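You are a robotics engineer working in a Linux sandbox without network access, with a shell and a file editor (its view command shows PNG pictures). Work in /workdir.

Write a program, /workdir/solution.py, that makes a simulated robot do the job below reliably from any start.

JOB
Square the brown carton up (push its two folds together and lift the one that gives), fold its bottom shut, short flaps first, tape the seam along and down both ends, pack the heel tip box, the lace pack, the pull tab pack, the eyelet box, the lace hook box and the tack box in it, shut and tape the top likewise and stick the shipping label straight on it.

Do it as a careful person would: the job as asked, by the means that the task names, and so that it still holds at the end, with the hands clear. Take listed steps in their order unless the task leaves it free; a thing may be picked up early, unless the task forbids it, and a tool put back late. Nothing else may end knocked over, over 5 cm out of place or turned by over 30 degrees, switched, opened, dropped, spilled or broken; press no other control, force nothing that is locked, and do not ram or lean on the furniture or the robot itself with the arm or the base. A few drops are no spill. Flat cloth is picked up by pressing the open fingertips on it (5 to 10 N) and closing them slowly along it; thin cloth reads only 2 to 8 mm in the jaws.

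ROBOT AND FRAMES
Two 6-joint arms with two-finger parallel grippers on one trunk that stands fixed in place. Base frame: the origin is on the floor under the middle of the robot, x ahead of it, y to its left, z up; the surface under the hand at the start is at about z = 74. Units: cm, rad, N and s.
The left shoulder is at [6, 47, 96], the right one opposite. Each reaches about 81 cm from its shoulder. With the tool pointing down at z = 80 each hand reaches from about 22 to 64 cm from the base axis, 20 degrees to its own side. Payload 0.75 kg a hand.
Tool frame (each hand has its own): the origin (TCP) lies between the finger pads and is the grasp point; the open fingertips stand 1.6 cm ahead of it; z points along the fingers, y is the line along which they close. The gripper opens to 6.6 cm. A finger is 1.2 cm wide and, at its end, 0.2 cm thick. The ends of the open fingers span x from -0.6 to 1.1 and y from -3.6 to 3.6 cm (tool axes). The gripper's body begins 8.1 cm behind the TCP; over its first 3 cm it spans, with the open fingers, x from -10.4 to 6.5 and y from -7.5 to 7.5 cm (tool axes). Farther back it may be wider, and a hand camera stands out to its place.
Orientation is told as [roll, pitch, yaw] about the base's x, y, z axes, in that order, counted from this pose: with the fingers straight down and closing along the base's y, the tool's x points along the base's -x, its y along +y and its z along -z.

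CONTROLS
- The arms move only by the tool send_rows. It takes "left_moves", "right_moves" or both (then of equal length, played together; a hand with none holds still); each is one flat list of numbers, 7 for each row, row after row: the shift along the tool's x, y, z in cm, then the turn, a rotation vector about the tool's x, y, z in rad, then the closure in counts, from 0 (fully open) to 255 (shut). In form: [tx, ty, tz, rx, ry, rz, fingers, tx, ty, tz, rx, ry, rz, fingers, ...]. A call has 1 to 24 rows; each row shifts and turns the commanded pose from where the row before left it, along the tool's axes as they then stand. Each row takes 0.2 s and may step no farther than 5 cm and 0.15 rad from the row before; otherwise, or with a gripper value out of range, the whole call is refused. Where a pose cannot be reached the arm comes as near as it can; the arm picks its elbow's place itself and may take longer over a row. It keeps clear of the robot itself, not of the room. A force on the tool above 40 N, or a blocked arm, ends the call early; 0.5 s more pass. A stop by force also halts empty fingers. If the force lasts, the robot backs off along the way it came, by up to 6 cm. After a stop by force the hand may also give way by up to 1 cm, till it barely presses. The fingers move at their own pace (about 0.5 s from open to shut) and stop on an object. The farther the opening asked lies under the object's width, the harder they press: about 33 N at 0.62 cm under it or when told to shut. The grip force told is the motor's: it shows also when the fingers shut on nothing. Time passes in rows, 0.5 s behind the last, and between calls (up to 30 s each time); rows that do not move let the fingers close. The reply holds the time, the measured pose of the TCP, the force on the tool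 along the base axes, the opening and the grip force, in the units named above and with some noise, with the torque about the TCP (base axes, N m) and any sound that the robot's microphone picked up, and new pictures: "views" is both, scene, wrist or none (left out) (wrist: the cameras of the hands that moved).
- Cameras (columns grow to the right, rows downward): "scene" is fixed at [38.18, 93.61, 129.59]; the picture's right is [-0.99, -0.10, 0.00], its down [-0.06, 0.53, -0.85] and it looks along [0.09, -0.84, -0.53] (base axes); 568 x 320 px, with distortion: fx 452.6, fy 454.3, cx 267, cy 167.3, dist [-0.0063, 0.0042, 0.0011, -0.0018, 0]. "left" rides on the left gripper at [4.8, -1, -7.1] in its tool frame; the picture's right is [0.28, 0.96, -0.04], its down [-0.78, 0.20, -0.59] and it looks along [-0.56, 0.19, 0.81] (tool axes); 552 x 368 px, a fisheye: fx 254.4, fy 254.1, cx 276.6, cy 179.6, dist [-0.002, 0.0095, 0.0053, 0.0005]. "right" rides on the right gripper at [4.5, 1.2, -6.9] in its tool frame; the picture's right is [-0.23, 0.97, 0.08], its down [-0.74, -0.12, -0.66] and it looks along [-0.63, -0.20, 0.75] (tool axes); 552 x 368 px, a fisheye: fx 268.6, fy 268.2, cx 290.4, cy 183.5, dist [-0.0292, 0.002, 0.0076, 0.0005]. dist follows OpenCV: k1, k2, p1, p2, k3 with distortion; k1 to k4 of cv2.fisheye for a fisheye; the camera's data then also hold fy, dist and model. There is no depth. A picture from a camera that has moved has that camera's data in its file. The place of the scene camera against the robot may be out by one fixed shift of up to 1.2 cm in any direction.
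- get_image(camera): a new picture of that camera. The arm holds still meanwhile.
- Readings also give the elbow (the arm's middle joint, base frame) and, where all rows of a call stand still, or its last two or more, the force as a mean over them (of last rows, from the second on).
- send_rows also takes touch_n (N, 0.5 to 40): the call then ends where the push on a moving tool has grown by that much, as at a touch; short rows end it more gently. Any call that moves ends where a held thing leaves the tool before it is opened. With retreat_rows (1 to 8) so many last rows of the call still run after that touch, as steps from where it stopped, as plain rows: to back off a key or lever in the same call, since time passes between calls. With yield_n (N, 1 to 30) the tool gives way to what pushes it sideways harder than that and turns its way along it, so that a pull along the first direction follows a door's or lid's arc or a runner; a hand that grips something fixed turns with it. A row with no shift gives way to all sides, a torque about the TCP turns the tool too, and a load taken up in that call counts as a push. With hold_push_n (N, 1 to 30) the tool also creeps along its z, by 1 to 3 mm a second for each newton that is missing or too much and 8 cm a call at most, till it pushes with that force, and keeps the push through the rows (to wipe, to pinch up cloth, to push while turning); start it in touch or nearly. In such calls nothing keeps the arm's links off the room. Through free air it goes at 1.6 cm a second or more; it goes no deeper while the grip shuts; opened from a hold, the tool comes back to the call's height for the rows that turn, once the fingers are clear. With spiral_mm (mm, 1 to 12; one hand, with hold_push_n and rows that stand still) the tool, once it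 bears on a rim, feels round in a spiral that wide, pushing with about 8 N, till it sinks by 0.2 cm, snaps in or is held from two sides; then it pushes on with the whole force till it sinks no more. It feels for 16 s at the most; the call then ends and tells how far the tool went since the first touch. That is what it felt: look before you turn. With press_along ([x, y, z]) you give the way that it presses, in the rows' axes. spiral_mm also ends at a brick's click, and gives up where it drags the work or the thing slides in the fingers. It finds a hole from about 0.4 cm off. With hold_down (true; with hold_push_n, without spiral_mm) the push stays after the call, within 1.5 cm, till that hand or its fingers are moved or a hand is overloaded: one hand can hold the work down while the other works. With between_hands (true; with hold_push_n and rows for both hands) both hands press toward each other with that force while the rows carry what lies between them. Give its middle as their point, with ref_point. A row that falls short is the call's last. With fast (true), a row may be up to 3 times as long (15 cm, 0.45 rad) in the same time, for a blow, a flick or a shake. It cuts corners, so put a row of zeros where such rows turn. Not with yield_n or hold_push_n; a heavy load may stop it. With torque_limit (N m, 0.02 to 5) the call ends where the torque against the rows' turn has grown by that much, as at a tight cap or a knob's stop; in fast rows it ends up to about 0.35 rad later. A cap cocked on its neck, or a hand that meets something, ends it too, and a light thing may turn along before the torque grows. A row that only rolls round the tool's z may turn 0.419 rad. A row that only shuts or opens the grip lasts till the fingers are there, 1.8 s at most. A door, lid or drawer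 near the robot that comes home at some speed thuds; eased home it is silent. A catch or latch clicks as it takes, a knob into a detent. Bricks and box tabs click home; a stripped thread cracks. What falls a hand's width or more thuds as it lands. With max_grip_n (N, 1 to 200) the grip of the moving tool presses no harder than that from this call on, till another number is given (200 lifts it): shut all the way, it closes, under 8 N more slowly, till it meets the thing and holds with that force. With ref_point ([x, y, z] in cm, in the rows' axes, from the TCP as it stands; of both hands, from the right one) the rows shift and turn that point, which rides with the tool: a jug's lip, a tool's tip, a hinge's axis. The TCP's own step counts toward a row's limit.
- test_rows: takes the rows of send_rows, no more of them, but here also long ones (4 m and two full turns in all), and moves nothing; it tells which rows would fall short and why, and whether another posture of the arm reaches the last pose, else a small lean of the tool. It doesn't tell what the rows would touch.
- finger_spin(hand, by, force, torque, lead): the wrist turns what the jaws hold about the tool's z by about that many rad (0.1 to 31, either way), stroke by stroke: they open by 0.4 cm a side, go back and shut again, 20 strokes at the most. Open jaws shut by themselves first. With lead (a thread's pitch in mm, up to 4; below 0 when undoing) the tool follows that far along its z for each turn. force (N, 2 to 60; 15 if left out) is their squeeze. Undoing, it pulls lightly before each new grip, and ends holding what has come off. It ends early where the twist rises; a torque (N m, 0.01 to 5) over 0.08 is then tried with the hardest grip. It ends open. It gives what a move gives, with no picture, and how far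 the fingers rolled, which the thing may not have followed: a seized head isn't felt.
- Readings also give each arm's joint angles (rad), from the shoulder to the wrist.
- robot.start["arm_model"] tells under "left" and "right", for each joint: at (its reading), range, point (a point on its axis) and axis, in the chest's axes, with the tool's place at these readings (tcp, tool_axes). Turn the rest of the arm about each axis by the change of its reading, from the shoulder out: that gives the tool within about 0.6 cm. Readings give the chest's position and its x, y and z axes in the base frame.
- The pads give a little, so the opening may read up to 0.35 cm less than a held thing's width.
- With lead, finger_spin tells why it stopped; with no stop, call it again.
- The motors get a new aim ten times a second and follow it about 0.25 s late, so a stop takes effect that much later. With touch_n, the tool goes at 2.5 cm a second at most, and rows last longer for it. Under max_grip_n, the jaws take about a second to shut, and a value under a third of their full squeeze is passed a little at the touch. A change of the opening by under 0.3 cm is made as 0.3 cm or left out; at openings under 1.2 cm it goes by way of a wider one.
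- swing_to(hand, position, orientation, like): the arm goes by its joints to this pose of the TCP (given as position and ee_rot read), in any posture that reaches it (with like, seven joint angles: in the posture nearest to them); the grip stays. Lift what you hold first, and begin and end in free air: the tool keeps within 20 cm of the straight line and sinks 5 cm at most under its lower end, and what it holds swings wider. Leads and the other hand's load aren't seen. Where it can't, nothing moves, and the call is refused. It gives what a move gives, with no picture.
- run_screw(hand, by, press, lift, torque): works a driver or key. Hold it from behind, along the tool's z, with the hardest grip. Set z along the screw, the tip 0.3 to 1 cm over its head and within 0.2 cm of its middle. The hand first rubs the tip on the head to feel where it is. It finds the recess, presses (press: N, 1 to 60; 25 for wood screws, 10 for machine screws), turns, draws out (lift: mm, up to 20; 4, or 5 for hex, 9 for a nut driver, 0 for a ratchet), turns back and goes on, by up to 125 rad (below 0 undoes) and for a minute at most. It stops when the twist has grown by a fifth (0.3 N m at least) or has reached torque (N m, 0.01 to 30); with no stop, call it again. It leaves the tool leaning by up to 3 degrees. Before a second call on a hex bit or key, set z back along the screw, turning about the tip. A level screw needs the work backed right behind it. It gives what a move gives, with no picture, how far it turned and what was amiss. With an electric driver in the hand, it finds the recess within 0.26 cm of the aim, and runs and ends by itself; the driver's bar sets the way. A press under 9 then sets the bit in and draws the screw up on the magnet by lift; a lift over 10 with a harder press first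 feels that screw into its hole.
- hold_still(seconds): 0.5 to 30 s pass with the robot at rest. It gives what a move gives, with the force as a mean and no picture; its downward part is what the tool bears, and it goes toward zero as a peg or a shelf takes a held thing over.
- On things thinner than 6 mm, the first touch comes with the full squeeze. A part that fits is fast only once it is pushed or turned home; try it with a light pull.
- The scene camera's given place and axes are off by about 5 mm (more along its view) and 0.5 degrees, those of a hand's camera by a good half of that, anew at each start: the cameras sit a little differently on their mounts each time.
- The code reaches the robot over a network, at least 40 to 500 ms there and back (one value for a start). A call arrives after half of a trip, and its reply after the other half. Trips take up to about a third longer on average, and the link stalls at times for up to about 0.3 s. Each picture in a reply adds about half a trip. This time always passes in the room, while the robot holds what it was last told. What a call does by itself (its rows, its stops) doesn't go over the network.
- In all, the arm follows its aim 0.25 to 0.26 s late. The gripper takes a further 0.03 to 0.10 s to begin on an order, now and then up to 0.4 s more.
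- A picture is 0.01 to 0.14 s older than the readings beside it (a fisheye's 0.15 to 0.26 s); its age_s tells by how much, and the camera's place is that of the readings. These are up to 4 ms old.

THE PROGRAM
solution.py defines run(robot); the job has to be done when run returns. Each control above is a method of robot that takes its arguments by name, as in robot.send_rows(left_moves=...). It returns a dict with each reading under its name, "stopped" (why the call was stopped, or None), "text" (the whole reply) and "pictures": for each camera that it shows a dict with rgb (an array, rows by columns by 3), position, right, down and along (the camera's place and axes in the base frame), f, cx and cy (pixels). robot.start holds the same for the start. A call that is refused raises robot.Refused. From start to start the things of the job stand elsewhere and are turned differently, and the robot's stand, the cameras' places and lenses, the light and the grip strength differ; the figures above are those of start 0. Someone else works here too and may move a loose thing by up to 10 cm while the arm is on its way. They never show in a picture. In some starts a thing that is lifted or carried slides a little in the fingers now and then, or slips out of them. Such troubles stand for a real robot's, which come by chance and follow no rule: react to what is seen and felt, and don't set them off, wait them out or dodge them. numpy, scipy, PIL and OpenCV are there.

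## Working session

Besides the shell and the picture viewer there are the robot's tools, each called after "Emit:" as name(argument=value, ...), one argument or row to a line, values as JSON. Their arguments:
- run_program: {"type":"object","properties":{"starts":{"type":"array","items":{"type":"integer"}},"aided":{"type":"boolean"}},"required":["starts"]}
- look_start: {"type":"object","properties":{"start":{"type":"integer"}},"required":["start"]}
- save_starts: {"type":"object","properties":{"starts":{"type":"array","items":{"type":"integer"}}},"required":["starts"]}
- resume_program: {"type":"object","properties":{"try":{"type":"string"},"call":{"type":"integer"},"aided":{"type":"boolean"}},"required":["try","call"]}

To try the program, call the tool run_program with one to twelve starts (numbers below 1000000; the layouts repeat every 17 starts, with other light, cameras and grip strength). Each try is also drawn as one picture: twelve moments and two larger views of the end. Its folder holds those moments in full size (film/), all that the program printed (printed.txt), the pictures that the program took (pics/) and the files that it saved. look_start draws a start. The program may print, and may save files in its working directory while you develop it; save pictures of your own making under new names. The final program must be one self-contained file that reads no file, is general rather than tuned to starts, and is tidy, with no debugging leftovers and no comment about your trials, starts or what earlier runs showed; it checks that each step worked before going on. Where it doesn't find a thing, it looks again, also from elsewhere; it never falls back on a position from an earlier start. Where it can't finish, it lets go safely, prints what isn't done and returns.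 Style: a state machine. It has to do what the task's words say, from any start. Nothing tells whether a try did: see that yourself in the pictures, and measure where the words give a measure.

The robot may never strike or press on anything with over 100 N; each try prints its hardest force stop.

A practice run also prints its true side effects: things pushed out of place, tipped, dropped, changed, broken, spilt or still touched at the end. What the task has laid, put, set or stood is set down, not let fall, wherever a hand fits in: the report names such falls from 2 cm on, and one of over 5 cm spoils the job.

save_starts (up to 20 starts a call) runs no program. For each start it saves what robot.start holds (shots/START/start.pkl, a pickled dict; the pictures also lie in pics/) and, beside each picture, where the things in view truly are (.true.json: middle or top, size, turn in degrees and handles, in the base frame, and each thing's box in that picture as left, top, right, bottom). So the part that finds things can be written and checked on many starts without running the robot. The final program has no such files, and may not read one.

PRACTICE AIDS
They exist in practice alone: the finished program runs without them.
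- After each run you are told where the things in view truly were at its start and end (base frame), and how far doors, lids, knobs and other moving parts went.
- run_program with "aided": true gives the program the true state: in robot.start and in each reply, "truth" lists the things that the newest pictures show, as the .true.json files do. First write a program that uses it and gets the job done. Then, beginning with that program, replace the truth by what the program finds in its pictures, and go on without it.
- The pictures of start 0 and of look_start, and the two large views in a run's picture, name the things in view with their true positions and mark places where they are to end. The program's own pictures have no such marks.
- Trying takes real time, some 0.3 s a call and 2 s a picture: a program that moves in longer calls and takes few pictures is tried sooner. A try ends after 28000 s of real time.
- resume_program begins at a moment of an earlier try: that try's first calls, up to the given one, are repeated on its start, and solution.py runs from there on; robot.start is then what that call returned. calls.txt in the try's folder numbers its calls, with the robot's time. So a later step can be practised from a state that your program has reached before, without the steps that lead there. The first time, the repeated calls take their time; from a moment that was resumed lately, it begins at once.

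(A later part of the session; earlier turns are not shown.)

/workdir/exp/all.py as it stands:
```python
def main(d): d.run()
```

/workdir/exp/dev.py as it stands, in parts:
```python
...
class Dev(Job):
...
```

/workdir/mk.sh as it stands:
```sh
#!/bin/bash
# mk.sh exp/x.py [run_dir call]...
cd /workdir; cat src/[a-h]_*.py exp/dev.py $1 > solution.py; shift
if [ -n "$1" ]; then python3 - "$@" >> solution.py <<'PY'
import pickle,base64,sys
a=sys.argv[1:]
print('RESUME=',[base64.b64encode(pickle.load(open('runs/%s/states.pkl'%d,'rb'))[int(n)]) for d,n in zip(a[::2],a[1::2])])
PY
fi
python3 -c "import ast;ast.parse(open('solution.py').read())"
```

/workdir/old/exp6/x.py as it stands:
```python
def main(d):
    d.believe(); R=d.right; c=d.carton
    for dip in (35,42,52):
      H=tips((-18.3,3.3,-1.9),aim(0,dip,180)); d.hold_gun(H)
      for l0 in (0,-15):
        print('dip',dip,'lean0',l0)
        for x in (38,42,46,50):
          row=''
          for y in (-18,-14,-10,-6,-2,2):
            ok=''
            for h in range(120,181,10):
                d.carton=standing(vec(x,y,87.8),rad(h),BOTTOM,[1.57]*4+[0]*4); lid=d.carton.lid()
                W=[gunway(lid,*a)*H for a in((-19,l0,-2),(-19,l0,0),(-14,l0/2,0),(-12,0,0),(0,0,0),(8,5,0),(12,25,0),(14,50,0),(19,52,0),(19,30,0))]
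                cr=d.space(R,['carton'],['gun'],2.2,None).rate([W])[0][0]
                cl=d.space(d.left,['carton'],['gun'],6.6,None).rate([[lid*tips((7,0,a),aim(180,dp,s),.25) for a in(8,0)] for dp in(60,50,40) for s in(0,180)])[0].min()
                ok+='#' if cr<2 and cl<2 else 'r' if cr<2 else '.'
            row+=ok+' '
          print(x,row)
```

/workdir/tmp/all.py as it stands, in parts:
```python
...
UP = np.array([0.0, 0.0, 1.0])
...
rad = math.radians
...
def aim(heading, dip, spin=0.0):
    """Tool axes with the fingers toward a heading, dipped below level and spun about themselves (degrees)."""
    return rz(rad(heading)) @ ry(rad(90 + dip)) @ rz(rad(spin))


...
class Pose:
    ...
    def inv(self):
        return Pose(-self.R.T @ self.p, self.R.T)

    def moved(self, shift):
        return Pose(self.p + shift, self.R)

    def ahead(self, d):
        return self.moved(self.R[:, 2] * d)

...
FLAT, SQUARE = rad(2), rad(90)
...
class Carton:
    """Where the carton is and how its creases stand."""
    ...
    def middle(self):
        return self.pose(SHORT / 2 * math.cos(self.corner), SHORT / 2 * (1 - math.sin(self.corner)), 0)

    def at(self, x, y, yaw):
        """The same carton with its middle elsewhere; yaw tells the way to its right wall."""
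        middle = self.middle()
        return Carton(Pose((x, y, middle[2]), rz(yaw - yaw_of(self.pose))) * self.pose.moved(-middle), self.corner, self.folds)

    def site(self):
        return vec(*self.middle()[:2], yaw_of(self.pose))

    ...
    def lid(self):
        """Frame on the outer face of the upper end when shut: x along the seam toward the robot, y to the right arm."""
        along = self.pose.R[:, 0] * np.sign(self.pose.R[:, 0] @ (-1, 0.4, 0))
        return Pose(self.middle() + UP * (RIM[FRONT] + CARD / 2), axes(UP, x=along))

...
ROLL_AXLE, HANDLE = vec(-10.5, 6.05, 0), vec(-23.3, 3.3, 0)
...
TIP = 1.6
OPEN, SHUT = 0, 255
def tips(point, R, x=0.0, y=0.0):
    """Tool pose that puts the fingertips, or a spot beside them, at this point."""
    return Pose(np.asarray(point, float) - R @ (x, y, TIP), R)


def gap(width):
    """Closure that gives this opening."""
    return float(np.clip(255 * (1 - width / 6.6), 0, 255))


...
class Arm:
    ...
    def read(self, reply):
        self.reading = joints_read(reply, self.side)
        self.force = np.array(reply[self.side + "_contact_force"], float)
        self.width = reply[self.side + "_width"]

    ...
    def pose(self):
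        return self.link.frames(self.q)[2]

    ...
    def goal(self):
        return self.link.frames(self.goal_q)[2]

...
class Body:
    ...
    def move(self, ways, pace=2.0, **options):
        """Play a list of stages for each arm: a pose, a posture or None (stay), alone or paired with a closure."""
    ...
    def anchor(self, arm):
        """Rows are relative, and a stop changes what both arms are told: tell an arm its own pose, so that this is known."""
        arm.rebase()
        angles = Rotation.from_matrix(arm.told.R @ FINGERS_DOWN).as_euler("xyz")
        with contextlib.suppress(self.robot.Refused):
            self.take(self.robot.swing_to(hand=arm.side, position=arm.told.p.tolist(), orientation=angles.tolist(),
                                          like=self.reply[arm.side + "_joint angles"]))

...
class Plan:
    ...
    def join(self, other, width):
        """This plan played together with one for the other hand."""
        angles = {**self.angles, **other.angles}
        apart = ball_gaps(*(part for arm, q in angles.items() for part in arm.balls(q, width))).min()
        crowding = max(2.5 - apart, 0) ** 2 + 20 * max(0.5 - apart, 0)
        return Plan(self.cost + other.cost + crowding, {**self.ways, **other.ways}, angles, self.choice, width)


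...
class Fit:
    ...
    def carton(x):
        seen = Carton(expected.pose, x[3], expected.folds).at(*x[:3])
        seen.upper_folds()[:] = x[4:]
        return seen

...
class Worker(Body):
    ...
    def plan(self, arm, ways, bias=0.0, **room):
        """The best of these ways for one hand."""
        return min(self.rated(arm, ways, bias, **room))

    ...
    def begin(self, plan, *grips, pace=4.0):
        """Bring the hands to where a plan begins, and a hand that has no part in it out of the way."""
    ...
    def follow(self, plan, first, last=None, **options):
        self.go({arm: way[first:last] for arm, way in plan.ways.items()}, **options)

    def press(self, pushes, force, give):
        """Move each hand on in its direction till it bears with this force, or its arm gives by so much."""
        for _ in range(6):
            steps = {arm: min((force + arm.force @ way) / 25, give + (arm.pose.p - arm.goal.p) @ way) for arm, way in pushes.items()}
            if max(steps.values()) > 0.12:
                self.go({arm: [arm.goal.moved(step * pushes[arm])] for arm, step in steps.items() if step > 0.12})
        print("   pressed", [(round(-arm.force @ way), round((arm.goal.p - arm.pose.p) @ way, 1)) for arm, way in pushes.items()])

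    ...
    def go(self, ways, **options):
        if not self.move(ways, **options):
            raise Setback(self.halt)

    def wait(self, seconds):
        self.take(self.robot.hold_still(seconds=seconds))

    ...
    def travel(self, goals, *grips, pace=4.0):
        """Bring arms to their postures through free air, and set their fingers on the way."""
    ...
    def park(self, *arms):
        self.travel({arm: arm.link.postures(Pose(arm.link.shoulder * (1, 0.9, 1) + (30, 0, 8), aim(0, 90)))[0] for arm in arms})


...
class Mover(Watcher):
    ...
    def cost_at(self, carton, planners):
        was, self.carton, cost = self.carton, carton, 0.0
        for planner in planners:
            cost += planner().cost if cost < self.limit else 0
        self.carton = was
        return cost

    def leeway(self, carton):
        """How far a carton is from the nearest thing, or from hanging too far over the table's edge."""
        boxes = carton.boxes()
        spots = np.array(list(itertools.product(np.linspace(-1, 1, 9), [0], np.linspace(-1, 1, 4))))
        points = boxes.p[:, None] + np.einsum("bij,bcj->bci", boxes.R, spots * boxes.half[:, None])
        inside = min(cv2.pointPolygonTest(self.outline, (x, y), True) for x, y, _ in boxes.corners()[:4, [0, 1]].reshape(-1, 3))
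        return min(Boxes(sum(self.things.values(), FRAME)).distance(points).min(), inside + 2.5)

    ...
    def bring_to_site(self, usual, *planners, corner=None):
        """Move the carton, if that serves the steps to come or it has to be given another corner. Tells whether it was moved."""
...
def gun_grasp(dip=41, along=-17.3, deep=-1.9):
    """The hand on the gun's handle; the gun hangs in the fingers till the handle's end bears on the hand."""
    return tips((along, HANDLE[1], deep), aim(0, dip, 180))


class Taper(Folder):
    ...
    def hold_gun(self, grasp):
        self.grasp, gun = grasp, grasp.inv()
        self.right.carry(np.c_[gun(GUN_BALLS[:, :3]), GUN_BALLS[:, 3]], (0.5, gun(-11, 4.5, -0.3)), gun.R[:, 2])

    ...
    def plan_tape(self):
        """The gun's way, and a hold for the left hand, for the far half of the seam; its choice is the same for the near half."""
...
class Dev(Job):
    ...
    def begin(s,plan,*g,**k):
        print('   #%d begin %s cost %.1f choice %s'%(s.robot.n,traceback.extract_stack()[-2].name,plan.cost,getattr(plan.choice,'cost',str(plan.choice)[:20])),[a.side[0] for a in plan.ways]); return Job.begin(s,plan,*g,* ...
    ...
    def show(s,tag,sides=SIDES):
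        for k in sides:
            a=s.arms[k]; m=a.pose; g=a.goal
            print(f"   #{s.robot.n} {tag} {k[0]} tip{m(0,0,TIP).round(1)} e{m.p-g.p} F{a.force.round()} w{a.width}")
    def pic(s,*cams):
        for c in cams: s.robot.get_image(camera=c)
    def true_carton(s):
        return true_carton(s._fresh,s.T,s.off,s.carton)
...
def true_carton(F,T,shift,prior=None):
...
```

```bash
cd /workdir && cat dry.py | head -50; grep "^==" runs/107_start324/out.txt | tail -12; grep "^==" runs/107_start329/out.txt | tail -3; sed -n '/^class Packer/,/def see_inside/p' src/h_job.py
```

```text
"""dry.py layouts... : whole job without simulator, vision replaced by the belief"""
import sys,os
sys.path.insert(0,'/workdir/tmp'); os.makedirs('/workdir/tmp/dry',exist_ok=True); os.chdir('/workdir/tmp/dry')
import L; from L import *
LAY=pickle.load(open('/workdir/tmp/layouts.pkl','rb')); FOUND=pickle.load(open('/workdir/tmp/found.pkl','rb'))
def world(k):
    class Fake:
        class Refused(Exception): pass
        start=pickle.load(open('/workdir/shots/%s/start.pkl'%max(k,1),'rb'))
        def __getattr__(s,name):
            def call(**kw):
                r=dict(D.reply); r.update(stopped=None,text='',pictures={},truth=None); r['t']+=0.8+kw.get('seconds',0)+max(len(kw.get(a+'_moves',())) for a in SIDES)/35
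                for side,a in D.arms.items():
                    r[side+'_joint angles']=list(np.insert(a.goal_q-a.offsets,2,0)); r[side+'_width']=round(max(6.6*(1-a.grip/255),{'tape':2*(side=='right'),'pack':4.5*(side=='left')}.get(D.state,0)),2)
                    r[side+'_contact_force']=-20*a.goal.R[:,2]
                    if D.state=='square_up' and 'open_up' in str(traceback.extract_stack()[-9:]) and 'travel' not in str(traceback.extract_stack()): r[side+'_joint angles'][0]-=0.026
                return r
            return call
    class Dry(Dev):
        TRIES=int(os.environ.get("TR",1))
        def nothing(s,*a,**k): return []
        def confirm(s,*a): return 0
        press=show=snap=see_carton=confirm_carton=see_grasp=pictures=check=nothing
        def tape_seen(s,*a): return [1,1,1]
        def roll_on_wall(s,st,*a): s.roll(*st); s.heard+=" rip " if st[0][0]<0 else " snap "; return 2
        def turn_item(s,name):
            Dev.turn_item(s,name); (item,half),=s.things[name]; x,y,_=-np.sign(item.inv()(s.left.link.shoulder)); s.things[name]=[(item*Pose((-2*x,0,0),rz(.75*x*y))*Pose((2*x,0,0)),half)]
        def see_label(s): return s.label_laid
        def search(s,name,*a): return {'tape gun':s.gun,'shipping label':s.label}.get(name) or s.things[name][0][0].ahead(-s.halves[name][2]),s.halves.get(name)
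        def see_inside(s,name):
            if norm(s.things[name][0][0].p[:2]-s.carton.middle()[:2])>14: return False
            s.packed[name]=s.slot(name); s.things.pop(name); return True
    D=Dry(Fake()); T=LAY[k]; c=T['brown carton']; D.table=c['foot_top_z'][0]; D.carton=Carton(lying(*c['centre'][:2],rad(c['yaw']),D.table),FLAT)
    P=lambda n,d=0:Pose(T[n]['centre'],rz(rad(T[n]['yaw']+d)))
    D.outline=FOUND[k]['hull']; lf=dec(FOUND[k]['leaf']); D.things['leaflet']=[(lf*p*Pose((3,0,0)),np.add(h,(3,0,0))) for p,h in LEAFLET]
    D.things['board']=[(P('spares board'),np.array(T['spares board']['size'])/2)]; D.note_gun(P('red tape gun')*Pose((14.13,-5.05,0))); D.note_label(P('shipping label',90))
    D.halves={n:vec(*ITEMS[n][0])*T['lace pack']['size'][0]/8.59/2 for n in ITEMS}
    for n in ITEMS: D.note_item(n,P(n).ahead(-D.halves[n][2]))
    D.survey=D.square_up; return D
if __name__=='__main__':
    L.locate=lambda *a:(0,0,0)
    for k in map(int,sys.argv[1:]):
        print('#### layout',k); world(k).run()
== tape #149 t384 real405 cpu69
== turn #222 t560 real619 cpu73
== pack #247 t630 real685 cpu82
== pack #263 t662 real713 cpu85
== pack #280 t696 real742 cpu87
== pack #294 t722 real762 cpu90
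== pack #311 t757 real790 cpu93
== pack #327 t792 real817 cpu95
== pack #344 t833 real851 cpu100
== shut_short_flaps #360 t867 real880 cpu103
== shut_long_flaps #384 t962 real1036 cpu148
== tape #419 t1072 real1168 cpu174
== tape #439 t1158 real1194 cpu200
== stick_label #510 t1320 real1395 cpu204
== finish #563 t1423 real1505 cpu207
class Packer(Taper):
    """Putting the goods in and the label on."""
    # The end and the side of the carton's floor for each item.
    SLOTS = {"heel tip box": (1, 1), "lace pack": (1, -1), "pull tab pack": (-1, 1), "eyelet box": (-1, -1), "lace hook box": (0, 1), "tack box": (0, -1)}

    def __init__(self, robot):
        super().__init__(robot)
        self.halves = {}
        self.waiting, self.lifted, self.packed = list(ITEMS), set(), {}
        self.label, self.label_laid = None, None
        self.carried = None

    def note_item(self, name, foot):
        self.things[name] = [(foot.ahead(self.halves[name][2]), self.halves[name])]

    def floor(self):
        """Frame on the carton's floor, with x along it and away from the left shoulder."""
        along = self.carton.pose.R[:, 0] * np.sign(self.carton.pose.R[:, 0] @ (self.carton.middle() - self.left.link.shoulder))
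        return Pose((*self.carton.middle()[:2], self.table + 2 * CARD), axes(UP, x=along))

    def slot(self, name):
        """How far along its row an item goes: to an end wall, or midway between its neighbours."""
        end, row = self.SLOTS[name]
        if end:
            return self.packed.get(name) or end * (LONG / 2 - 0.5 - self.halves[name][0])
        return sum(self.slot(other) - side * self.halves[other][0] for other, (side, r) in self.SLOTS.items() if side and r == row) / 2

    def plans_in(self, name):
        """Ways to set an item down in its slot, each with the tilt in the fingers that it asks for."""
        floor, half, x, row = self.floor(), self.things[name][0][1], self.slot(name), self.SLOTS[name][1]

        def inside(share, above, lean, spin, roll=20):
            R = rx(rad(roll * row)) @ aim(0, 90 - lean, spin)
            return floor * tips((share * x, 11 * R[1, 2], max(2 * half[2] - 1.9, 0.7) + 0.34 * half[1] + above), R, 0.25)

        puts = list(itertools.product(range(-44, 45, 4), (0, 180)))
        ways = [[inside(0.4, 20, max(lean, 12), spin, 8), inside(0.8, 8, max(lean, 0.7 * lean), spin), inside(0.92, 2.5, lean, spin), inside(1, 0, lean, spin)]
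                for lean, spin in puts]
        plans = self.rated(self.left, ways, margin=1.2, touch=["carton", "table"], width=2 * half[1] + 0.9)
        return [(plan, -lean if spin else lean) for plan, (lean, spin) in zip(plans, puts)]

    def plan_packing(self):
        return max(min(self.plans_in(name))[0] for name in self.waiting)

    def plans_on(self, name, item, half):
        """Ways to take an item across its y, each with its tilt in the fingers; a far one may have to be taken askew."""
        plans = []
        for skew in (0, -12, 12, -24, 24, -33, 33):
            width = 2 * half[1] / math.cos(rad(skew)) + abs(skew) / 35 + 1.4
            height = lambda roll: max(2 * half[2] - 1.9, 0.7, 0.3 + width / 2 * abs(math.sin(rad(roll))))
            rolls = [roll for roll in range(-32, 33, 8) if height(roll) + half[1] * abs(math.tan(rad(roll))) < 2 * half[2] - 0.55]
            picks = list(itertools.product(range(-54, 55, 9), (skew, 180 + skew), rolls))
            grasps = [item * tips((0, 0, height(roll) - half[2]), aim(heading, 90 - tilt) @ rx(rad(roll)), 0.25) for tilt, heading, roll in picks]
            bias = [abs(roll) / 5 / half[2] + (tilt / 60) ** 2 + abs(skew) / 6 + 10 * max(width - 6.6, 0) for tilt, _, roll in picks]
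            takes = self.rated(self.left, [[grasp.ahead(-2).moved(UP * 4), grasp] for grasp in grasps], bias, 1.0,
                               touch=["table", "board"], without=[name], width=min(width, 6.6))
            plans += [(take, tilt) for take, (tilt, _, _) in zip(takes, picks)]
        return sorted(plans)[:60]

    def plan_push(self, name):
        """Push one end of a far item that lies across round, so that it points more toward the shoulder."""
        (item, half), = self.things[name]
        outward = -item.inv()(self.left.link.shoulder)[:2]
        x, y = np.sign(outward)
        pivot, spot = vec(-2 * x, 0, 0), (half + (-0.6, 0.3, -0.8)) * (x, -y, -1)
        arc = [item(pivot + rz(rad(angle) * x * y) @ (spot - pivot)) + UP * above for angle, above in ((-12, 6), (-12, 0), (15, 0), (45, 0), (35, 0), (35, 6))]
        heading = math.degrees(math.atan2(*(item.p - self.left.link.shoulder)[1::-1]))
        ways = [[tips(point, aim(heading + skew, dip, spin), 0.25) for point in arc] for skew in (0, -25, 25) for dip in (35, 45, 55, 70, 85) for spin in (0, 180)]
        needless = norm(outward) < 45 or abs(unit(outward)[1]) < 0.5
        return self.plan(self.left, ways, 6 * needless, touch=["table", "board"], without=[name], width=0, margin=1.0)

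    def see_item(self, name):
        """Find an item anew, and give the ways to take it; a short one is noted crosswise if it is easier to take by its ends."""
        (item, half), = self.things[name]
        near = item.ahead(-half[2]).p
        foot, half = self.search(name, self.left, near, 22, lambda views: find_tumbled(views, name, self.halves[name], near, 17))
        self.halves[name], item = half, foot.ahead(half[2])
        boxes = [(item, half)] + [(item * Pose(R=rz(SQUARE)), half[[1, 0, 2]])] * int(half[0] < 2.95)
        takes, self.things[name] = min((self.plans_on(name, *box), [box]) for box in boxes)
        return takes

    def pack_item(self, name):
        """Take an item and set it down in its slot."""
        arm, takes = self.left, self.see_item(name)
        push = self.plan_push(name)
        if takes[0][0].cost > push.cost + 9 - 2 * self.setbacks:
            self.begin(push, SHUT)
            self.follow(push, 1, pace=0.8)
            takes = self.see_item(name)
        (item, half), = self.things[name]
        (take, _), (put, _) = min(itertools.product(takes, self.plans_in(name)),
                                  key=lambda pair: pair[0][0].cost + pair[1][0].cost + ((pair[0][1] - pair[1][1]) / 18) ** 2)
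        print("   pack", name, take.choice, _, take.cost, put.cost)
        self.check(put.cost < self.limit, "the hand does not reach into the carton")
        self.begin(take, gap(take.width))
        off = self.confirm(name, arm, item, [(Pose(), half)], edge_tint(name))
        self.go({arm: [pose.moved(off) for pose in take.ways[arm]]}, pace=1.0)
        self.check(self.settle(arm, within=0.25), "the hand does not get to the " + name)
        self.go({arm: [(None, SHUT)]}, max_grip_n=15)
        self.check(abs(arm.width - 2 * half[1]) < 1.2, "the hand has missed the " + name)
        held = take.ways[arm][1].inv() * item
        arm.carry(np.array([(*held(s * (half[0] - half[1]), 0, 0), half[1] * 1.15) for s in (-1, 1)]), (0.1, held.p))
        self.carried = name, take, self.things.pop(name)
        self.lifted.add(name)
        self.follow(take, 0, 1)
        self.begin(put, pace=3.0)
        self.confirm_carton()
        self.follow(put, 1, 3, pace=1.2)
        self.settle(arm, within=0.25)
        self.follow(put, 3, pace=0.8)
        self.carried = None
        self.things[name] = [(arm.pose * held, half)]
        arm.carry()
        self.set_grip([arm], gap(arm.width + 0.9), max_grip_n=200)
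        self.go({arm: [put.ways[arm][3].ahead(-2.5)] + put.ways[arm][1::-1]})

    def see_inside(self, name):
```

```bash
cd /workdir && cat tmp/L.py | head -5; cat > tmp/off.py <<'E'
import sys,os,glob
os.makedirs('/workdir/tmp/dry',exist_ok=True); os.chdir('/workdir/tmp/dry')
exec(compile(''.join(open(f).read() for f in sorted(glob.glob('/workdir/src/[a-h]_*.py'))+['/workdir/exp/dev.py']),'all','exec'))
print=builtins.print
def load(run,n):
    raw=pickle.load(open('/workdir/runs/%s/states.pkl'%run,'rb'))[n]
    globals()['RESUME']=[base64.b64encode(raw)]
    class Fake:
        class Refused(Exception): pass
        start={}
    return Dev(Fake())
E
cat > tmp/o1.py <<'E'
exec(open('/workdir/tmp/off.py').read())
d=load('107_start324',419)
d.hold_gun(gun_grasp(39.82,-16.63,-1.6)); d.things.pop('gun')
far=d.plan_tape(); near=far.choice; L=d.carton.lid().inv()
for p in (far,near):
    P=L*p.ways[d.left][2]; print(P(0,0,TIP),P,P.R[:,1])
d=load('107_start320',474)
print(d.gun, d.gun(HANDLE))
d.carton=Carton(d.carton.pose,SQUARE,np.radians([90,90,90,90,1,87,52,87])).at(41.0+d.off[0],-13.85+d.off[1],rad(-92))
print(d.leeway(d.carton), d.cost_at(d.carton,[d.plan_tape]))
d.shift=lambda plan,there: print('shift',plan.cost,there.site()*(1,1,57.3))
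t=time.time(); d.bring_to_site(d.TAPING_SITE,d.plan_tape,d.plan_long); print(time.time()-t)
E
python3 tmp/o1.py; sed -n '/^== turn/,$p' runs/107_start320/out.txt | grep -E "^==|site|shift to|!!|seen|pack " | cut -c1-130 | head -70
```

```text
import sys,glob,os,pickle
_src=''.join(open(f).read() for f in sorted(glob.glob('/workdir/src/[a-h]_*.py'))+['/workdir/exp/dev.py'])
open('/workdir/tmp/all.py','w').write(_src)
exec(compile(_src,'/workdir/tmp/all.py','exec'))
del print
[ 6.81  0.   -0.24] [7.84 0.   0.99] z[-0.64 -0.   -0.77] x[ 0.77 -0.   -0.64] [-0. -1.  0.]
[ 5.08 -6.47 -0.56] [ 5.52 -7.41  0.66] z[-0.27  0.58 -0.77] x[-0.32  0.69  0.64] [0.91 0.42 0.  ]
[ 62.25 -38.77  78.07] z[0. 0. 1.] x[ 0.95 -0.32  0.  ] [ 41.17 -28.31  78.07]
0.13575685 inf
   site 201 inf
24.71869683265686
== turn #227 t536 real581 cpu86
   site 67 3.0918163761048665
   shift to [ 45.68  11.   -76.16]
       seen  (46.1 11.3 88.9) yaw -73.4 up -1.00 corner 87.5 [90 90 90 90]
!! #237 turn the hands have no room to work [('turn', 2300), ('turn_over', 1724), ('begin', 2442), ('begin', 1233), ('check', 1191
       seen  (46.0 11.3 88.9) yaw -73.5 up -1.00 corner 87.5 [90 90 90 90]
== turn #245 t569 real615 cpu92
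   site 52 3.1080705411859535
   shift to [ 45.68  11.   -76.16]
       seen  (45.9 11.2 88.9) yaw -74.5 up -1.00 corner 87.5 [90 90 90 90]
       seen  (46.7 10.8 80.5) yaw -75.9 up 1.00 corner 88.4 [ 2  1 -1 -1]
== pack #272 t627 real672 cpu99
   site 1 0.04166045075659164
   pack heel tip box 51 -24 2.3027729880281744 0.47167721265765067
       seen  (46.5 10.9 80.5) yaw -75.9 up 1.00 corner 87.2 [0 2 1 0]
== pack #291 t671 real707 cpu101
   site 1 0.14318468343713575
   search lace pack 0.8809523809523809 [62.35 37.81 76.04]
   pack lace pack 94 32 4.300530225465699 0.32929861725668674
   confirm lace pack 0.8305084745762712 [-0.08 -0.01 -0.  ] -0.002847371096452833
       seen  (47.4 10.8 80.5) yaw -75.4 up 1.00 corner 87.9 [1 0 0 1]
   inside lace pack 0.8809523809523809 [ 7.11 -3.88 -0.03] z[-0.  0.  1.] x[-0.99 -0.11  0.  ] 7.107787866891154
== pack #310 t706 real738 cpu104
   site 1 0.7543573034688811
   search pull tab pack 0.8589743589743589 [71.82 31.7  76.12]
   pack pull tab pack 20 -20 28.82431387773367 0.27271028091018906
!! #312 pack the hands have no room to work [('pack', 2310), ('pack_item', 2086), ('begin', 2442), ('begin', 1233), ('check', 1191
       seen  (47.4 10.7 80.5) yaw -74.9 up 1.00 corner 88.2 [ 1  2 -1 -1]
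== pack #320 t722 real752 cpu106
   site 1 0.49958423860963475
   search pull tab pack 0.8717948717948718 [71.8  31.69 76.14]
   pack pull tab pack 20 -24 28.33722932690423 0.4064948410813379
!! #322 pack the hands have no room to work [('pack', 2310), ('pack_item', 2086), ('begin', 2442), ('begin', 1233), ('check', 1191
       seen  (47.4 10.7 80.5) yaw -75.0 up 1.00 corner 88.2 [ 1  2 -1 -1]
== pack #330 t737 real764 cpu109
   site 1 0.5229784721897295
   search pull tab pack 0.8589743589743589 [71.83 31.72 76.14]
   pack pull tab pack 20 -24 28.31376060170716 0.46542049779764655
!! #332 pack the hands have no room to work [('pack', 2310), ('pack_item', 2086), ('begin', 2442), ('begin', 1233), ('check', 1191
       seen  (47.3 10.7 80.5) yaw -75.0 up 1.00 corner 88.0 [ 1  1 -1 -1]
== pack #340 t752 real776 cpu112
   site 1 0.48742437847557074
   pack eyelet box 22 -20 0.5367758604972379 1.4579221276176226
       seen  (47.1 10.7 80.5) yaw -74.7 up 1.00 corner 87.2 [0 0 0 1]
== pack #357 t788 real805 cpu114
   site 1 -0.7530096056603551
   pack lace hook box 92 20 0.433162319648766 0.31857862436037265
       seen  (47.3 10.9 80.5) yaw -75.4 up 1.00 corner 87.0 [0 0 0 1]
== pack #373 t822 real835 cpu120
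   site 1 -0.7739110150170574
   pack tack box 86 16 1.952512383491982 0.31175662633551593
       seen  (47.2 10.8 80.5) yaw -74.9 up 1.00 corner 86.9 [1 0 0 1]
== pack #390 t862 real866 cpu122
   site 1 -0.7774241490849679
   search pull tab pack 0.8717948717948718 [71.8  31.69 76.15]
   search pull tab pack 0.8461538461538461 [74.22 32.03 76.17]
   pack pull tab pack 24 -24 7.178933383242515 0.4461971241241147
   confirm pull tab pack 0.8382352941176471 [ 0.02 -0.02  0.  ] 0.0009978510817703068
       seen  (47.2 10.7 80.5) yaw -74.8 up 1.00 corner 87.0 [-1  0  1  1]
   inside pull tab pack 0.8717948717948718 [-7.61  4.3  -0.05] z[-0.  0.  1.] x[-1.    0.09  0.  ] -7.648901979479577
== shut_short_flaps #414 t927 real913 cpu125
   site 135 6.34274808283641
   shift to [ 41.87  13.46 -87.68]
       seen  (42.2 13.4 80.5) yaw -87.8 up 1.00 corner 88.1 [ 1  2 -3 -1]
       seen  (42.1 13.5 80.5) yaw -87.6 up 1.00 corner 88.2 [ 2 70 -1 75]
== shut_long_flaps #437 t1011 real1064 cpu175
   site 24 1.937860470646053
       seen  (42.2 13.5 80.5) yaw -85.7 up 1.00 corner 87.2 [ 0 87 51 86]
   site 155 8.084008943411746
   shift to [ 48.45  -6.54 -31.87]
```

```bash
cd /workdir && cat > exp/fp.py <<'E'
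def main(d):
    L=d.left; lid=d.carton.lid()
    for a in d.arms.values(): d.anchor(a)
    d.park(d.right)
    for width,dip,spin in ((0,35,90),(0,50,90),(0,35,180),(3,50,180),(0,50,180),(0,65,180)):
        ways=[[(lid*tips((x,-6.3,0),aim(h,dip,sp),0.25)).moved(UP*z) for z in (4,-.4)] for x in (5,3) for h in (115,90,140) for sp in ((90,270) if spin==90 else (spin,))]
        plan=d.plan(L,ways,touch=['carton'],width=width)
        if plan.cost>14: print('skip',width,dip,spin); continue
        d.begin(plan,gap(width)); w=plan.ways[L]
        for give in (2.0,2.6,3.2):
            d.go({L:[w[1]]},pace=1.0)
            ok=d.move({L:[w[1].moved(-UP*give)]},pace=0.6); d.show('press %s'%((width,dip,spin,give),),['left'])
            if ok:
                g=L.goal; d.move({L:[g.moved(lid.R@v) for v in ((.8,0,0),(-.8,0,0),(0,.8,0),(0,-.8,0),(0,0,0))]},pace=0.4); d.wait(4); d.show('  wig',['left'])
            d.go({L:[w[0]]}); d.pic('scene'); c=d.true_carton()
            z=c.middle()[2]-d.carton.middle()[2] if c else 0
            print('     lifted',round(z,2),(L.pose.p-L.goal.p).round(1),L.force)
            if z>0.6: return
E
./mk.sh exp/fp.py 107_start329 510
```

```text
(no output)
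```

Emit:
resume_program(
  try="107_start329",
  call=510,
  aided=true,
)

```text
start 329: the program ran to its end; ended at 1360 s after 16 calls; force stops 0; side effects: order carton front top is still touched; picture: runs/109_start329/film.png
truly, at the start (base frame, cm): brown carton middle [34.5, 18.2, 73.8], turned -72.0 degrees; heel tip box middle [35.0, 46.7, 75.9], turned -81.0 degrees; brown carton inside top [30.3, 16.8, 82.5], turned -72.0 degrees; lace pack middle [43.7, 48.0, 75.6], turned -6.0 degrees; pull tab pack middle [33.4, 55.6, 75.4], turned -150.0 degrees; eyelet box middle [45.6, 57.7, 75.6], turned 49.0 degrees; lace hook box middle [45.3, 40.2, 75.6], turned 60.0 degrees; tack box middle [35.0, 39.5, 75.6], turned -3.0 degrees; shipping label middle [64.0, -24.4, 81.2], turned -61.0 degrees; brown carton back bottom flap middle [30.7, -0.8, 74.8], turned to 0.0 degrees (shut 90.0, open 0.0); brown carton back wall middle [39.7, 2.0, 74.8], turned to 178.0 degrees (shut 90.0, open 0.0); spares board middle [39.6, 48.1, 74.0], turned -1.0 degrees; brown carton left top flap middle [42.0, 24.3, 74.5], turned to 0.0 degrees (shut 90.0, open 0.0); brown carton left wall middle [33.4, 21.5, 74.5], turned to 2.0 degrees (shut 90.0, open 0.0); brown carton front bottom flap middle [25.6, 15.3, 73.8], turned to 0.0 degrees (shut 90.0, open 0.0); brown carton front top flap middle [43.4, 21.0, 73.8], turned to 0.0 degrees (shut 90.0, open 0.0)
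truly, at the end (base frame, cm): brown carton middle [47.0, 8.7, 82.7], turned -27.0 degrees; heel tip box middle [52.1, 0.9, 78.3], turned -29.0 degrees; brown carton inside top [43.1, 2.0, 76.8], turned -27.0 degrees; lace pack middle [47.4, -5.0, 76.8], turned -27.0 degrees; pull tab pack middle [38.2, 8.2, 79.1], turned 153.0 degrees; eyelet box middle [33.9, 2.3, 78.2], turned -26.0 degrees; lace hook box middle [45.8, 4.4, 78.3], turned 63.0 degrees; tack box middle [39.9, -1.1, 77.1], turned 63.0 degrees; brown carton front top flap middle [45.0, 4.0, 86.9], turned to 90.3 degrees (shut 90.0, open 0.0); brown carton left top flap middle [36.1, 3.8, 86.4], turned to 90.0 degrees (shut 90.0, open 0.0); brown carton front bottom flap middle [45.0, 5.9, 77.0], turned to 90.0 degrees (shut 90.0, open 0.0); brown carton left wall middle [32.3, 6.5, 82.2], turned to 89.2 degrees (shut 90.0, open 0.0); brown carton back top flap middle [41.2, -3.7, 85.4], turned to 90.2 degrees (shut 90.0, open 0.0); brown carton left bottom flap middle [36.2, 5.5, 77.2], turned to 89.7 degrees (shut 90.0, open 0.0); brown carton right top flap middle [50.1, -3.4, 85.2], turned to 90.0 degrees (shut 90.0, open 0.0); brown carton back bottom flap middle [41.3, -1.8, 75.5], turned to 90.0 degrees (shut 90.0, open 0.0)
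truly, parts that move: brown carton back bottom flap turns from 90 (shut) to 0 (open) degrees: 0 at the start, 0 to 90.3 on the way, 90 at the end; brown carton back wall turns from 90 (shut) to 0 (open) degrees: 178 at the start, 47.4 to 178 on the way, 90.8 at the end; brown carton left top flap turns from 90 (shut) to 0 (open) degrees: 0 at the start, 0 to 122.6 on the way, 90 at the end; brown carton left wall turns from 90 (shut) to 0 (open) degrees: 2 at the start, 2 to 132.6 on the way, 89.2 at the end; brown carton front bottom flap turns from 90 (shut) to 0 (open) degrees: 0 at the start, -0.4 to 90.3 on the way, 90 at the end; brown carton front top flap turns from 90 (shut) to 0 (open) degrees: 0 at the start, -0.3 to 90.3 on the way, 90.3 at the end; brown carton left bottom flap turns from 90 (shut) to 0 (open) degrees: 0 at the start, -0.4 to 144 on the way, 89.7 at the end; brown carton back top flap turns from 90 (shut) to 0 (open) degrees: 0 at the start, -4.1 to 90.5 on the way, 90.2 at the end
```

```bash
cd /workdir && cat runs/109_*/out.txt | cut -c1-130 | grep -v wig | head -50
```

```text
   #513 begin main cost 0.1 choice 1 ['l']
   #516 press (0, 35, 90, 2.0) l tip[43.2  6.7 84.1] e[ 0.42 -0.22  2.08] F[-14.  11.  22.] w0.0
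     lifted -0.05 [-0.1  0.1  0.2] [-2.4  1.1 -7.9]
   #522 press (0, 35, 90, 2.6) l tip[43.2  6.3 84.2] e[ 0.48 -0.59  2.78] F[-15.  11.  26.] w0.0
     lifted 2.25 [-0.1 -0.  -0.6] [ -1.4  -0.2 -13.1]
END #526 t1359 real49
```

```bash
cd /workdir && cat > exp/fq.py <<'E'
def main(d):
    L=d.left; R=d.right; lid=d.carton.lid()
    def hung(tag):
        d.pic('scene'); c=d.true_carton()
        z=c.middle()-d.carton.middle()
        print('  ',tag,'carton',z.round(1),(L.pose.p-L.goal.p).round(1),L.force); return z[2]>0.4
    d.pic('left','scene')
    up=L.goal; down=up.moved(-4*UP)
    d.go({L:[down]},pace=1.0); hung('down')
    d.go({L:[down.ahead(-5)]},pace=1.0)
    if not hung('along'): return
    d.go({L:[down]},pace=1.0)
    d.go({L:[down.ahead(-4.8)]},pace=4.9)
    if not hung('along fast'): return
    d.go({L:[down]},pace=1.0)
    ways=[[(lid*tips((x,0,0),aim(h,dip,sp),0.25)).moved(UP*z) for z in (4,-.4)] for x in (-3,0,3) for h in (-90,-120,-150) for sp in (0,180) for dip in (45,60)]
    plan=d.plan(R,ways,touch=['carton'],width=6.6,other=L.goal_q)
    d.travel({R:plan.angles[R][0]},OPEN); d.follow(plan,1,pace=1.0); d.press({R:-UP},15,1.2)
    for k in range(1,9):
        if not d.move({L:[down.ahead(-0.6*k)]},pace=1.0): break
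        hung('held %d'%k)
E
./mk.sh exp/fq.py 109_start329 526
```

```text
(no output)
```

Emit:
resume_program(
  try="109_start329",
  call=526,
  aided=true,
)

```text
start 329: the program ran to its end; ended at 1389 s after 29 calls; force stops 0; side effects: order carton back top is still touched; order carton front top is still touched; picture: runs/110_start329/film.png
truly, at the start (base frame, cm): brown carton middle [34.5, 18.2, 73.8], turned -72.0 degrees; heel tip box middle [35.0, 46.7, 75.9], turned -81.0 degrees; brown carton inside top [30.3, 16.8, 82.5], turned -72.0 degrees; lace pack middle [43.7, 48.0, 75.6], turned -6.0 degrees; pull tab pack middle [33.4, 55.6, 75.4], turned -150.0 degrees; eyelet box middle [45.6, 57.7, 75.6], turned 49.0 degrees; lace hook box middle [45.3, 40.2, 75.6], turned 60.0 degrees; tack box middle [35.0, 39.5, 75.6], turned -3.0 degrees; shipping label middle [64.0, -24.4, 81.2], turned -61.0 degrees; brown carton back bottom flap middle [30.7, -0.8, 74.8], turned to 0.0 degrees (shut 90.0, open 0.0); brown carton back wall middle [39.7, 2.0, 74.8], turned to 178.0 degrees (shut 90.0, open 0.0); spares board middle [39.6, 48.1, 74.0], turned -1.0 degrees; brown carton left top flap middle [42.0, 24.3, 74.5], turned to 0.0 degrees (shut 90.0, open 0.0); brown carton left wall middle [33.4, 21.5, 74.5], turned to 2.0 degrees (shut 90.0, open 0.0); brown carton front bottom flap middle [25.6, 15.3, 73.8], turned to 0.0 degrees (shut 90.0, open 0.0); brown carton front top flap middle [43.4, 21.0, 73.8], turned to 0.0 degrees (shut 90.0, open 0.0)
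truly, at the end (base frame, cm): brown carton middle [46.5, 11.4, 80.6], turned -28.0 degrees; shipping label middle [64.0, -24.4, 81.2], turned -61.0 degrees; brown carton back top flap middle [40.5, -0.7, 84.3], turned to 90.2 degrees (shut 90.0, open 0.0); brown carton front top flap middle [44.3, 7.1, 85.2], turned to 90.1 degrees (shut 90.0, open 0.0); brown carton left top flap middle [35.5, 7.0, 84.4], turned to 89.9 degrees (shut 90.0, open 0.0); brown carton back wall middle [38.7, -4.0, 78.9], turned to 90.8 degrees (shut 90.0, open 0.0); brown carton front bottom flap middle [44.8, 8.0, 75.1], turned to 89.9 degrees (shut 90.0, open 0.0); brown carton left wall middle [31.8, 9.3, 79.7], turned to 89.2 degrees (shut 90.0, open 0.0); brown carton right wall middle [53.4, -2.0, 79.7], turned to 89.2 degrees (shut 90.0, open 0.0); carton leaflet middle [72.3, 11.0, 86.9], turned -83.0 degrees; red tape gun middle [39.1, -29.7, 76.6], turned 77.0 degrees; label feeder middle [66.3, -23.1, 77.4], turned -61.0 degrees; spares board middle [39.6, 48.1, 74.0], turned -1.0 degrees
truly, parts that move: brown carton back bottom flap turns from 90 (shut) to 0 (open) degrees: 0 at the start, 0 to 0 on the way, 0 at the end; brown carton back wall turns from 90 (shut) to 0 (open) degrees: 178 at the start, 90.8 to 178 on the way, 90.8 at the end; brown carton left top flap turns from 90 (shut) to 0 (open) degrees: 0 at the start, 0 to 90 on the way, 89.9 at the end; brown carton left wall turns from 90 (shut) to 0 (open) degrees: 2 at the start, 2 to 89.2 on the way, 89.2 at the end; brown carton front bottom flap turns from 90 (shut) to 0 (open) degrees: 0 at the start, 0 to 90 on the way, 89.9 at the end; brown carton front top flap turns from 90 (shut) to 0 (open) degrees: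 0 at the start, 0 to 90.3 on the way, 90.1 at the end; brown carton right top flap turns from 90 (shut) to 0 (open) degrees: 90 at the start, 89.9 to 90 on the way, 89.9 at the end; brown carton right wall turns from 90 (shut) to 0 (open) degrees: 89.2 at the start, 89.2 to 89.2 on the way, 89.2 at the end
```

```bash
cd /workdir && cat runs/110_*/out.txt | cut -c1-130 | head -50
```

```text
   down carton [-0.4  0.8 -0. ] [ 0.   0.1 -0.2] [0.9 0.8 4. ]
   along carton [-0.2  5.7  1.7] [-0.   0.1 -0.4] [ 13.8  -8.2 -11.8]
   along fast carton [-0.4  5.4  1.4] [-0.2  0.  -0.7] [ 12.5  -8.2 -11. ]
   pressed [(14, np.float64(0.7))]
   held 1 carton [-0.5  1.1 -0. ] [-0.1 -0.1 -0.6] [ 14.1 -13.6 -12.5]
   held 2 carton [-0.7  1.6 -0. ] [-0.4 -0.2 -1. ] [ 14.2 -14.8 -17.5]
   held 3 carton [-0.9  2.  -0. ] [-0.6 -0.3 -1.2] [ 15.8 -17.3 -18.7]
   held 4 carton [-1.1  2.4  0. ] [-0.8 -0.5 -1.4] [ 14.2 -18.3 -21.4]
   held 5 carton [-1.1  2.9  0.2] [-0.9 -0.5 -1.6] [ 15.8 -20.8 -22.1]
   held 6 carton [-1.1  3.4  0.4] [-0.9 -0.5 -1.6] [ 15.  -20.1 -21.9]
   held 7 carton [-1.1  4.   0.6] [-0.8 -0.5 -1.6] [ 11.3 -15.8 -20.5]
   held 8 carton [-1.1  4.4  0.8] [-1.  -0.8 -1.6] [ 14.2 -20.1 -21.7]
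END #555 t1389 real58
```

```bash
cd /workdir && cat > exp/fp.py <<'E'
def main(d):
    L=d.left; lid=d.carton.lid()
    for a in d.arms.values(): d.anchor(a)
    d.park(d.right)
    for width,dip,spin,gives in ((0,35,90,(1.2,)),(0,50,90,(1.2,)),(0,35,180,(1.2,1.8)),(0,50,180,(1.2,1.8)),(6.6,40,180,(2.4,)),(6.6,60,180,(2.4,)),(6.6,50,180,(2.4,3.0)),(0,35,180,(2.4,)),(0,50,180,(2.4,)),(6.6,50,180,(3.6,)),(0,35,180,(3,)),(0,50,180,(3,))):
        ways=[[(lid*tips((x,-6.3,0),aim(h,dip,sp),0.25)).moved(UP*z) for z in (4,-.4)] for x in (5,3) for h in (115,90,140) for sp in ((90,270) if spin==90 else (spin,))]
        if width>6: ways=[[(lid*tips((7,0,0),aim(h,dip,sp),0.25)).moved(UP*z) for z in (4,-.4)] for h in (180,165) for sp in (0,180)]
        plan=d.plan(L,ways,touch=['carton'],width=width)
        if plan.cost>14: print('skip',width,dip,spin); continue
        d.begin(plan,gap(width)); w=plan.ways[L]
        for give in gives:
            d.go({L:[w[1]]},pace=1.0)
            ok=d.move({L:[w[1].moved(-UP*give)]},pace=0.6); d.show('press %s'%((width,dip,spin,give),),['left'])
            if ok:
                g=L.goal; d.move({L:[g.moved(lid.R@v) for v in ((.8,0,0),(-.8,0,0),(0,.8,0),(0,-.8,0),(0,0,0))]},pace=0.4); d.wait(4); d.show('  wig',['left'])
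            d.go({L:[w[0]]}); d.pic('scene'); c=d.true_carton()
            z=c.middle()[2]-d.carton.middle()[2] if c else 0
            if z>0.6: return print('CAUGHT')
E
./mk.sh exp/fp.py 107_start329 510
```

```text
(no output)
```

Emit:
resume_program(
  try="107_start329",
  call=510,
  aided=true,
)

```text
start 329: the program ran to its end; ended at 1579 s after 105 calls; force stops 0; side effects: none; picture: runs/111_start329/film.png
truly, at the start (base frame, cm): brown carton middle [34.5, 18.2, 73.8], turned -72.0 degrees; heel tip box middle [35.0, 46.7, 75.9], turned -81.0 degrees; brown carton inside top [30.3, 16.8, 82.5], turned -72.0 degrees; lace pack middle [43.7, 48.0, 75.6], turned -6.0 degrees; pull tab pack middle [33.4, 55.6, 75.4], turned -150.0 degrees; eyelet box middle [45.6, 57.7, 75.6], turned 49.0 degrees; lace hook box middle [45.3, 40.2, 75.6], turned 60.0 degrees; tack box middle [35.0, 39.5, 75.6], turned -3.0 degrees; shipping label middle [64.0, -24.4, 81.2], turned -61.0 degrees; brown carton back bottom flap middle [30.7, -0.8, 74.8], turned to 0.0 degrees (shut 90.0, open 0.0); brown carton back wall middle [39.7, 2.0, 74.8], turned to 178.0 degrees (shut 90.0, open 0.0); spares board middle [39.6, 48.1, 74.0], turned -1.0 degrees; brown carton left top flap middle [42.0, 24.3, 74.5], turned to 0.0 degrees (shut 90.0, open 0.0); brown carton left wall middle [33.4, 21.5, 74.5], turned to 2.0 degrees (shut 90.0, open 0.0); brown carton front bottom flap middle [25.6, 15.3, 73.8], turned to 0.0 degrees (shut 90.0, open 0.0); brown carton front top flap middle [43.4, 21.0, 73.8], turned to 0.0 degrees (shut 90.0, open 0.0)
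truly, at the end (base frame, cm): brown carton middle [53.0, 0.8, 78.9], turned -28.0 degrees; shipping label middle [64.0, -24.4, 81.2], turned -61.0 degrees; brown carton left top flap middle [42.1, -3.2, 83.6], turned to 89.9 degrees (shut 90.0, open 0.0); brown carton front top flap middle [51.0, -3.0, 84.0], turned to 90.2 degrees (shut 90.0, open 0.0); brown carton left wall middle [38.3, -1.2, 78.9], turned to 89.3 degrees (shut 90.0, open 0.0); brown carton back top flap middle [47.0, -10.8, 84.0], turned to 90.0 degrees (shut 90.0, open 0.0); brown carton back wall middle [45.0, -14.6, 78.9], turned to 90.7 degrees (shut 90.0, open 0.0); carton leaflet middle [72.3, 11.0, 86.9], turned -83.0 degrees; red tape gun middle [39.0, -29.9, 76.6], turned 75.0 degrees; label feeder middle [66.3, -23.1, 77.4], turned -61.0 degrees; spares board middle [39.6, 48.1, 74.0], turned -1.0 degrees
truly, parts that move: brown carton back bottom flap turns from 90 (shut) to 0 (open) degrees: 0 at the start, 0 to 0 on the way, 0 at the end; brown carton back wall turns from 90 (shut) to 0 (open) degrees: 178 at the start, 90.7 to 178 on the way, 90.7 at the end; brown carton left top flap turns from 90 (shut) to 0 (open) degrees: 0 at the start, 0 to 90 on the way, 89.9 at the end; brown carton left wall turns from 90 (shut) to 0 (open) degrees: 2 at the start, 2 to 89.3 on the way, 89.3 at the end; brown carton front bottom flap turns from 90 (shut) to 0 (open) degrees: 0 at the start, 0 to 0 on the way, 0 at the end; brown carton front top flap turns from 90 (shut) to 0 (open) degrees: 0 at the start, 0 to 90.3 on the way, 90.2 at the end; brown carton right top flap turns from 90 (shut) to 0 (open) degrees: 90 at the start, 89.9 to 90 on the way, 89.9 at the end; brown carton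 right wall turns from 90 (shut) to 0 (open) degrees: 89.2 at the start, 89.2 to 89.3 on the way, 89.3 at the end
```

```bash
cd /workdir && cat runs/111_*/out.txt | cut -c1-130 | grep -v wig | grep -v begin | head -50; grep -h pressed runs/107_*/out.txt runs/098_*/out.txt | grep -v "), (" | sed 's/np.float64//' | sort | uniq -c | awk '$4!~/^\(1\.[0-4]/ && $4!~/^\(0/' | awk '{printf "%s%s ",$3,$4}'
```

```text
   #516 press (0, 35, 90, 1.2) l tip[43.1  7.  84.2] e[0.31 0.04 1.37] F[-9.  7. 17.] w0.0
   #523 press (0, 50, 90, 1.2) l tip[42.9  6.7 84.2] e[ 0.2  -0.21  1.37] F[ 2.  3. 18.] w0.0
   #530 press (0, 35, 180, 1.2) l tip[42.9  6.7 84.3] e[ 0.37 -0.37  1.71] F[-5.  3. 16.] w0.0
   #536 press (0, 35, 180, 1.8) l tip[42.8  6.4 84.3] e[ 0.19 -0.65  2.33] F[-10.   6.  20.] w0.0
   #543 press (0, 50, 180, 1.2) l tip[42.7  7.  84.3] e[ 0.15 -0.11  1.66] F[ 1.  6. 20.] w0.0
   #549 press (0, 50, 180, 1.8) l tip[42.8  6.7 84.3] e[ 0.23 -0.42  2.22] F[-1.  6. 21.] w0.0
   #556 press (6.6, 40, 180, 2.4) l tip[38.3  1.3 84.9] e[ 0.39 -0.88  3.02] F[-1.  5. 23.] w6.57
   #563 press (6.6, 60, 180, 2.4) l tip[38.6  1.8 84.6] e[ 0.66 -0.37  2.86] F[-3.  1. 28.] w6.6
   #570 press (6.6, 50, 180, 2.4) l tip[38.4  1.6 84.7] e[ 0.45 -0.61  2.89] F[-7.  7. 26.] w6.6
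   #576 press (6.6, 50, 180, 3.0) l tip[38.5  1.5 84.7] e[ 0.51 -0.71  3.52] F[-10.  11.  31.] w6.6
   #583 press (0, 35, 180, 2.4) l tip[43.2  6.4 84.3] e[ 0.65 -0.64  2.91] F[-12.   6.  22.] w0.0
   #590 press (0, 50, 180, 2.4) l tip[42.8  6.6 84.3] e[ 0.24 -0.49  2.83] F[ 2.  5. 28.] w0.0
   #597 press (6.6, 50, 180, 3.6) l tip[38.5  1.4 83.7] e[ 0.51 -0.75  3.13] F[-7.  5. 28.] w6.6
   #604 press (0, 35, 180, 3) l tip[43.5  6.7 84.1] e[ 0.95 -0.37  3.27] F[-10.   8.  24.] w0.0
   #611 press (0, 50, 180, 3) l tip[42.8  6.9 83.6] e[ 0.19 -0.22  2.77] F[-1.  7. 28.] w0.0
END #615 t1578 real280
[(13,(1.5))] [(16,(1.5))] [(19,(3.4))] [(20,(3.3))] [(20,(3.4))] [(21,(2.8))] [(21,(3.4))] [(22,(2.8))] [(22,(2.9))] [(22,(3.0))] [(22,(3.3))] [(22,(3.4))] [(23,(2.3))] [(23,(2.5))] [(23,(2.6))] [(23,(2.7))] [(23,(2.8))] [(23,(2.9))] [(23,(3.0))] [(23,(3.1))] [(23,(3.2))] [(24,(1.9))] [(24,(2.0))] [(24,(2.1))] [(24,(2.4))] [(24,(2.5))] [(24,(2.6))] [(24,(2.7))] [(24,(2.8))] [(24,(2.9))] [(24,(3.0))] [(24,(3.1))] [(25,(2.4))] [(25,(2.5))] [(25,(2.6))] [(25,(2.8))] [(25,(2.9))] [(25,(3.0))] [(26,(2.3))] [(26,(2.4))] [(26,(2.5))] [(26,(2.7))] 
```

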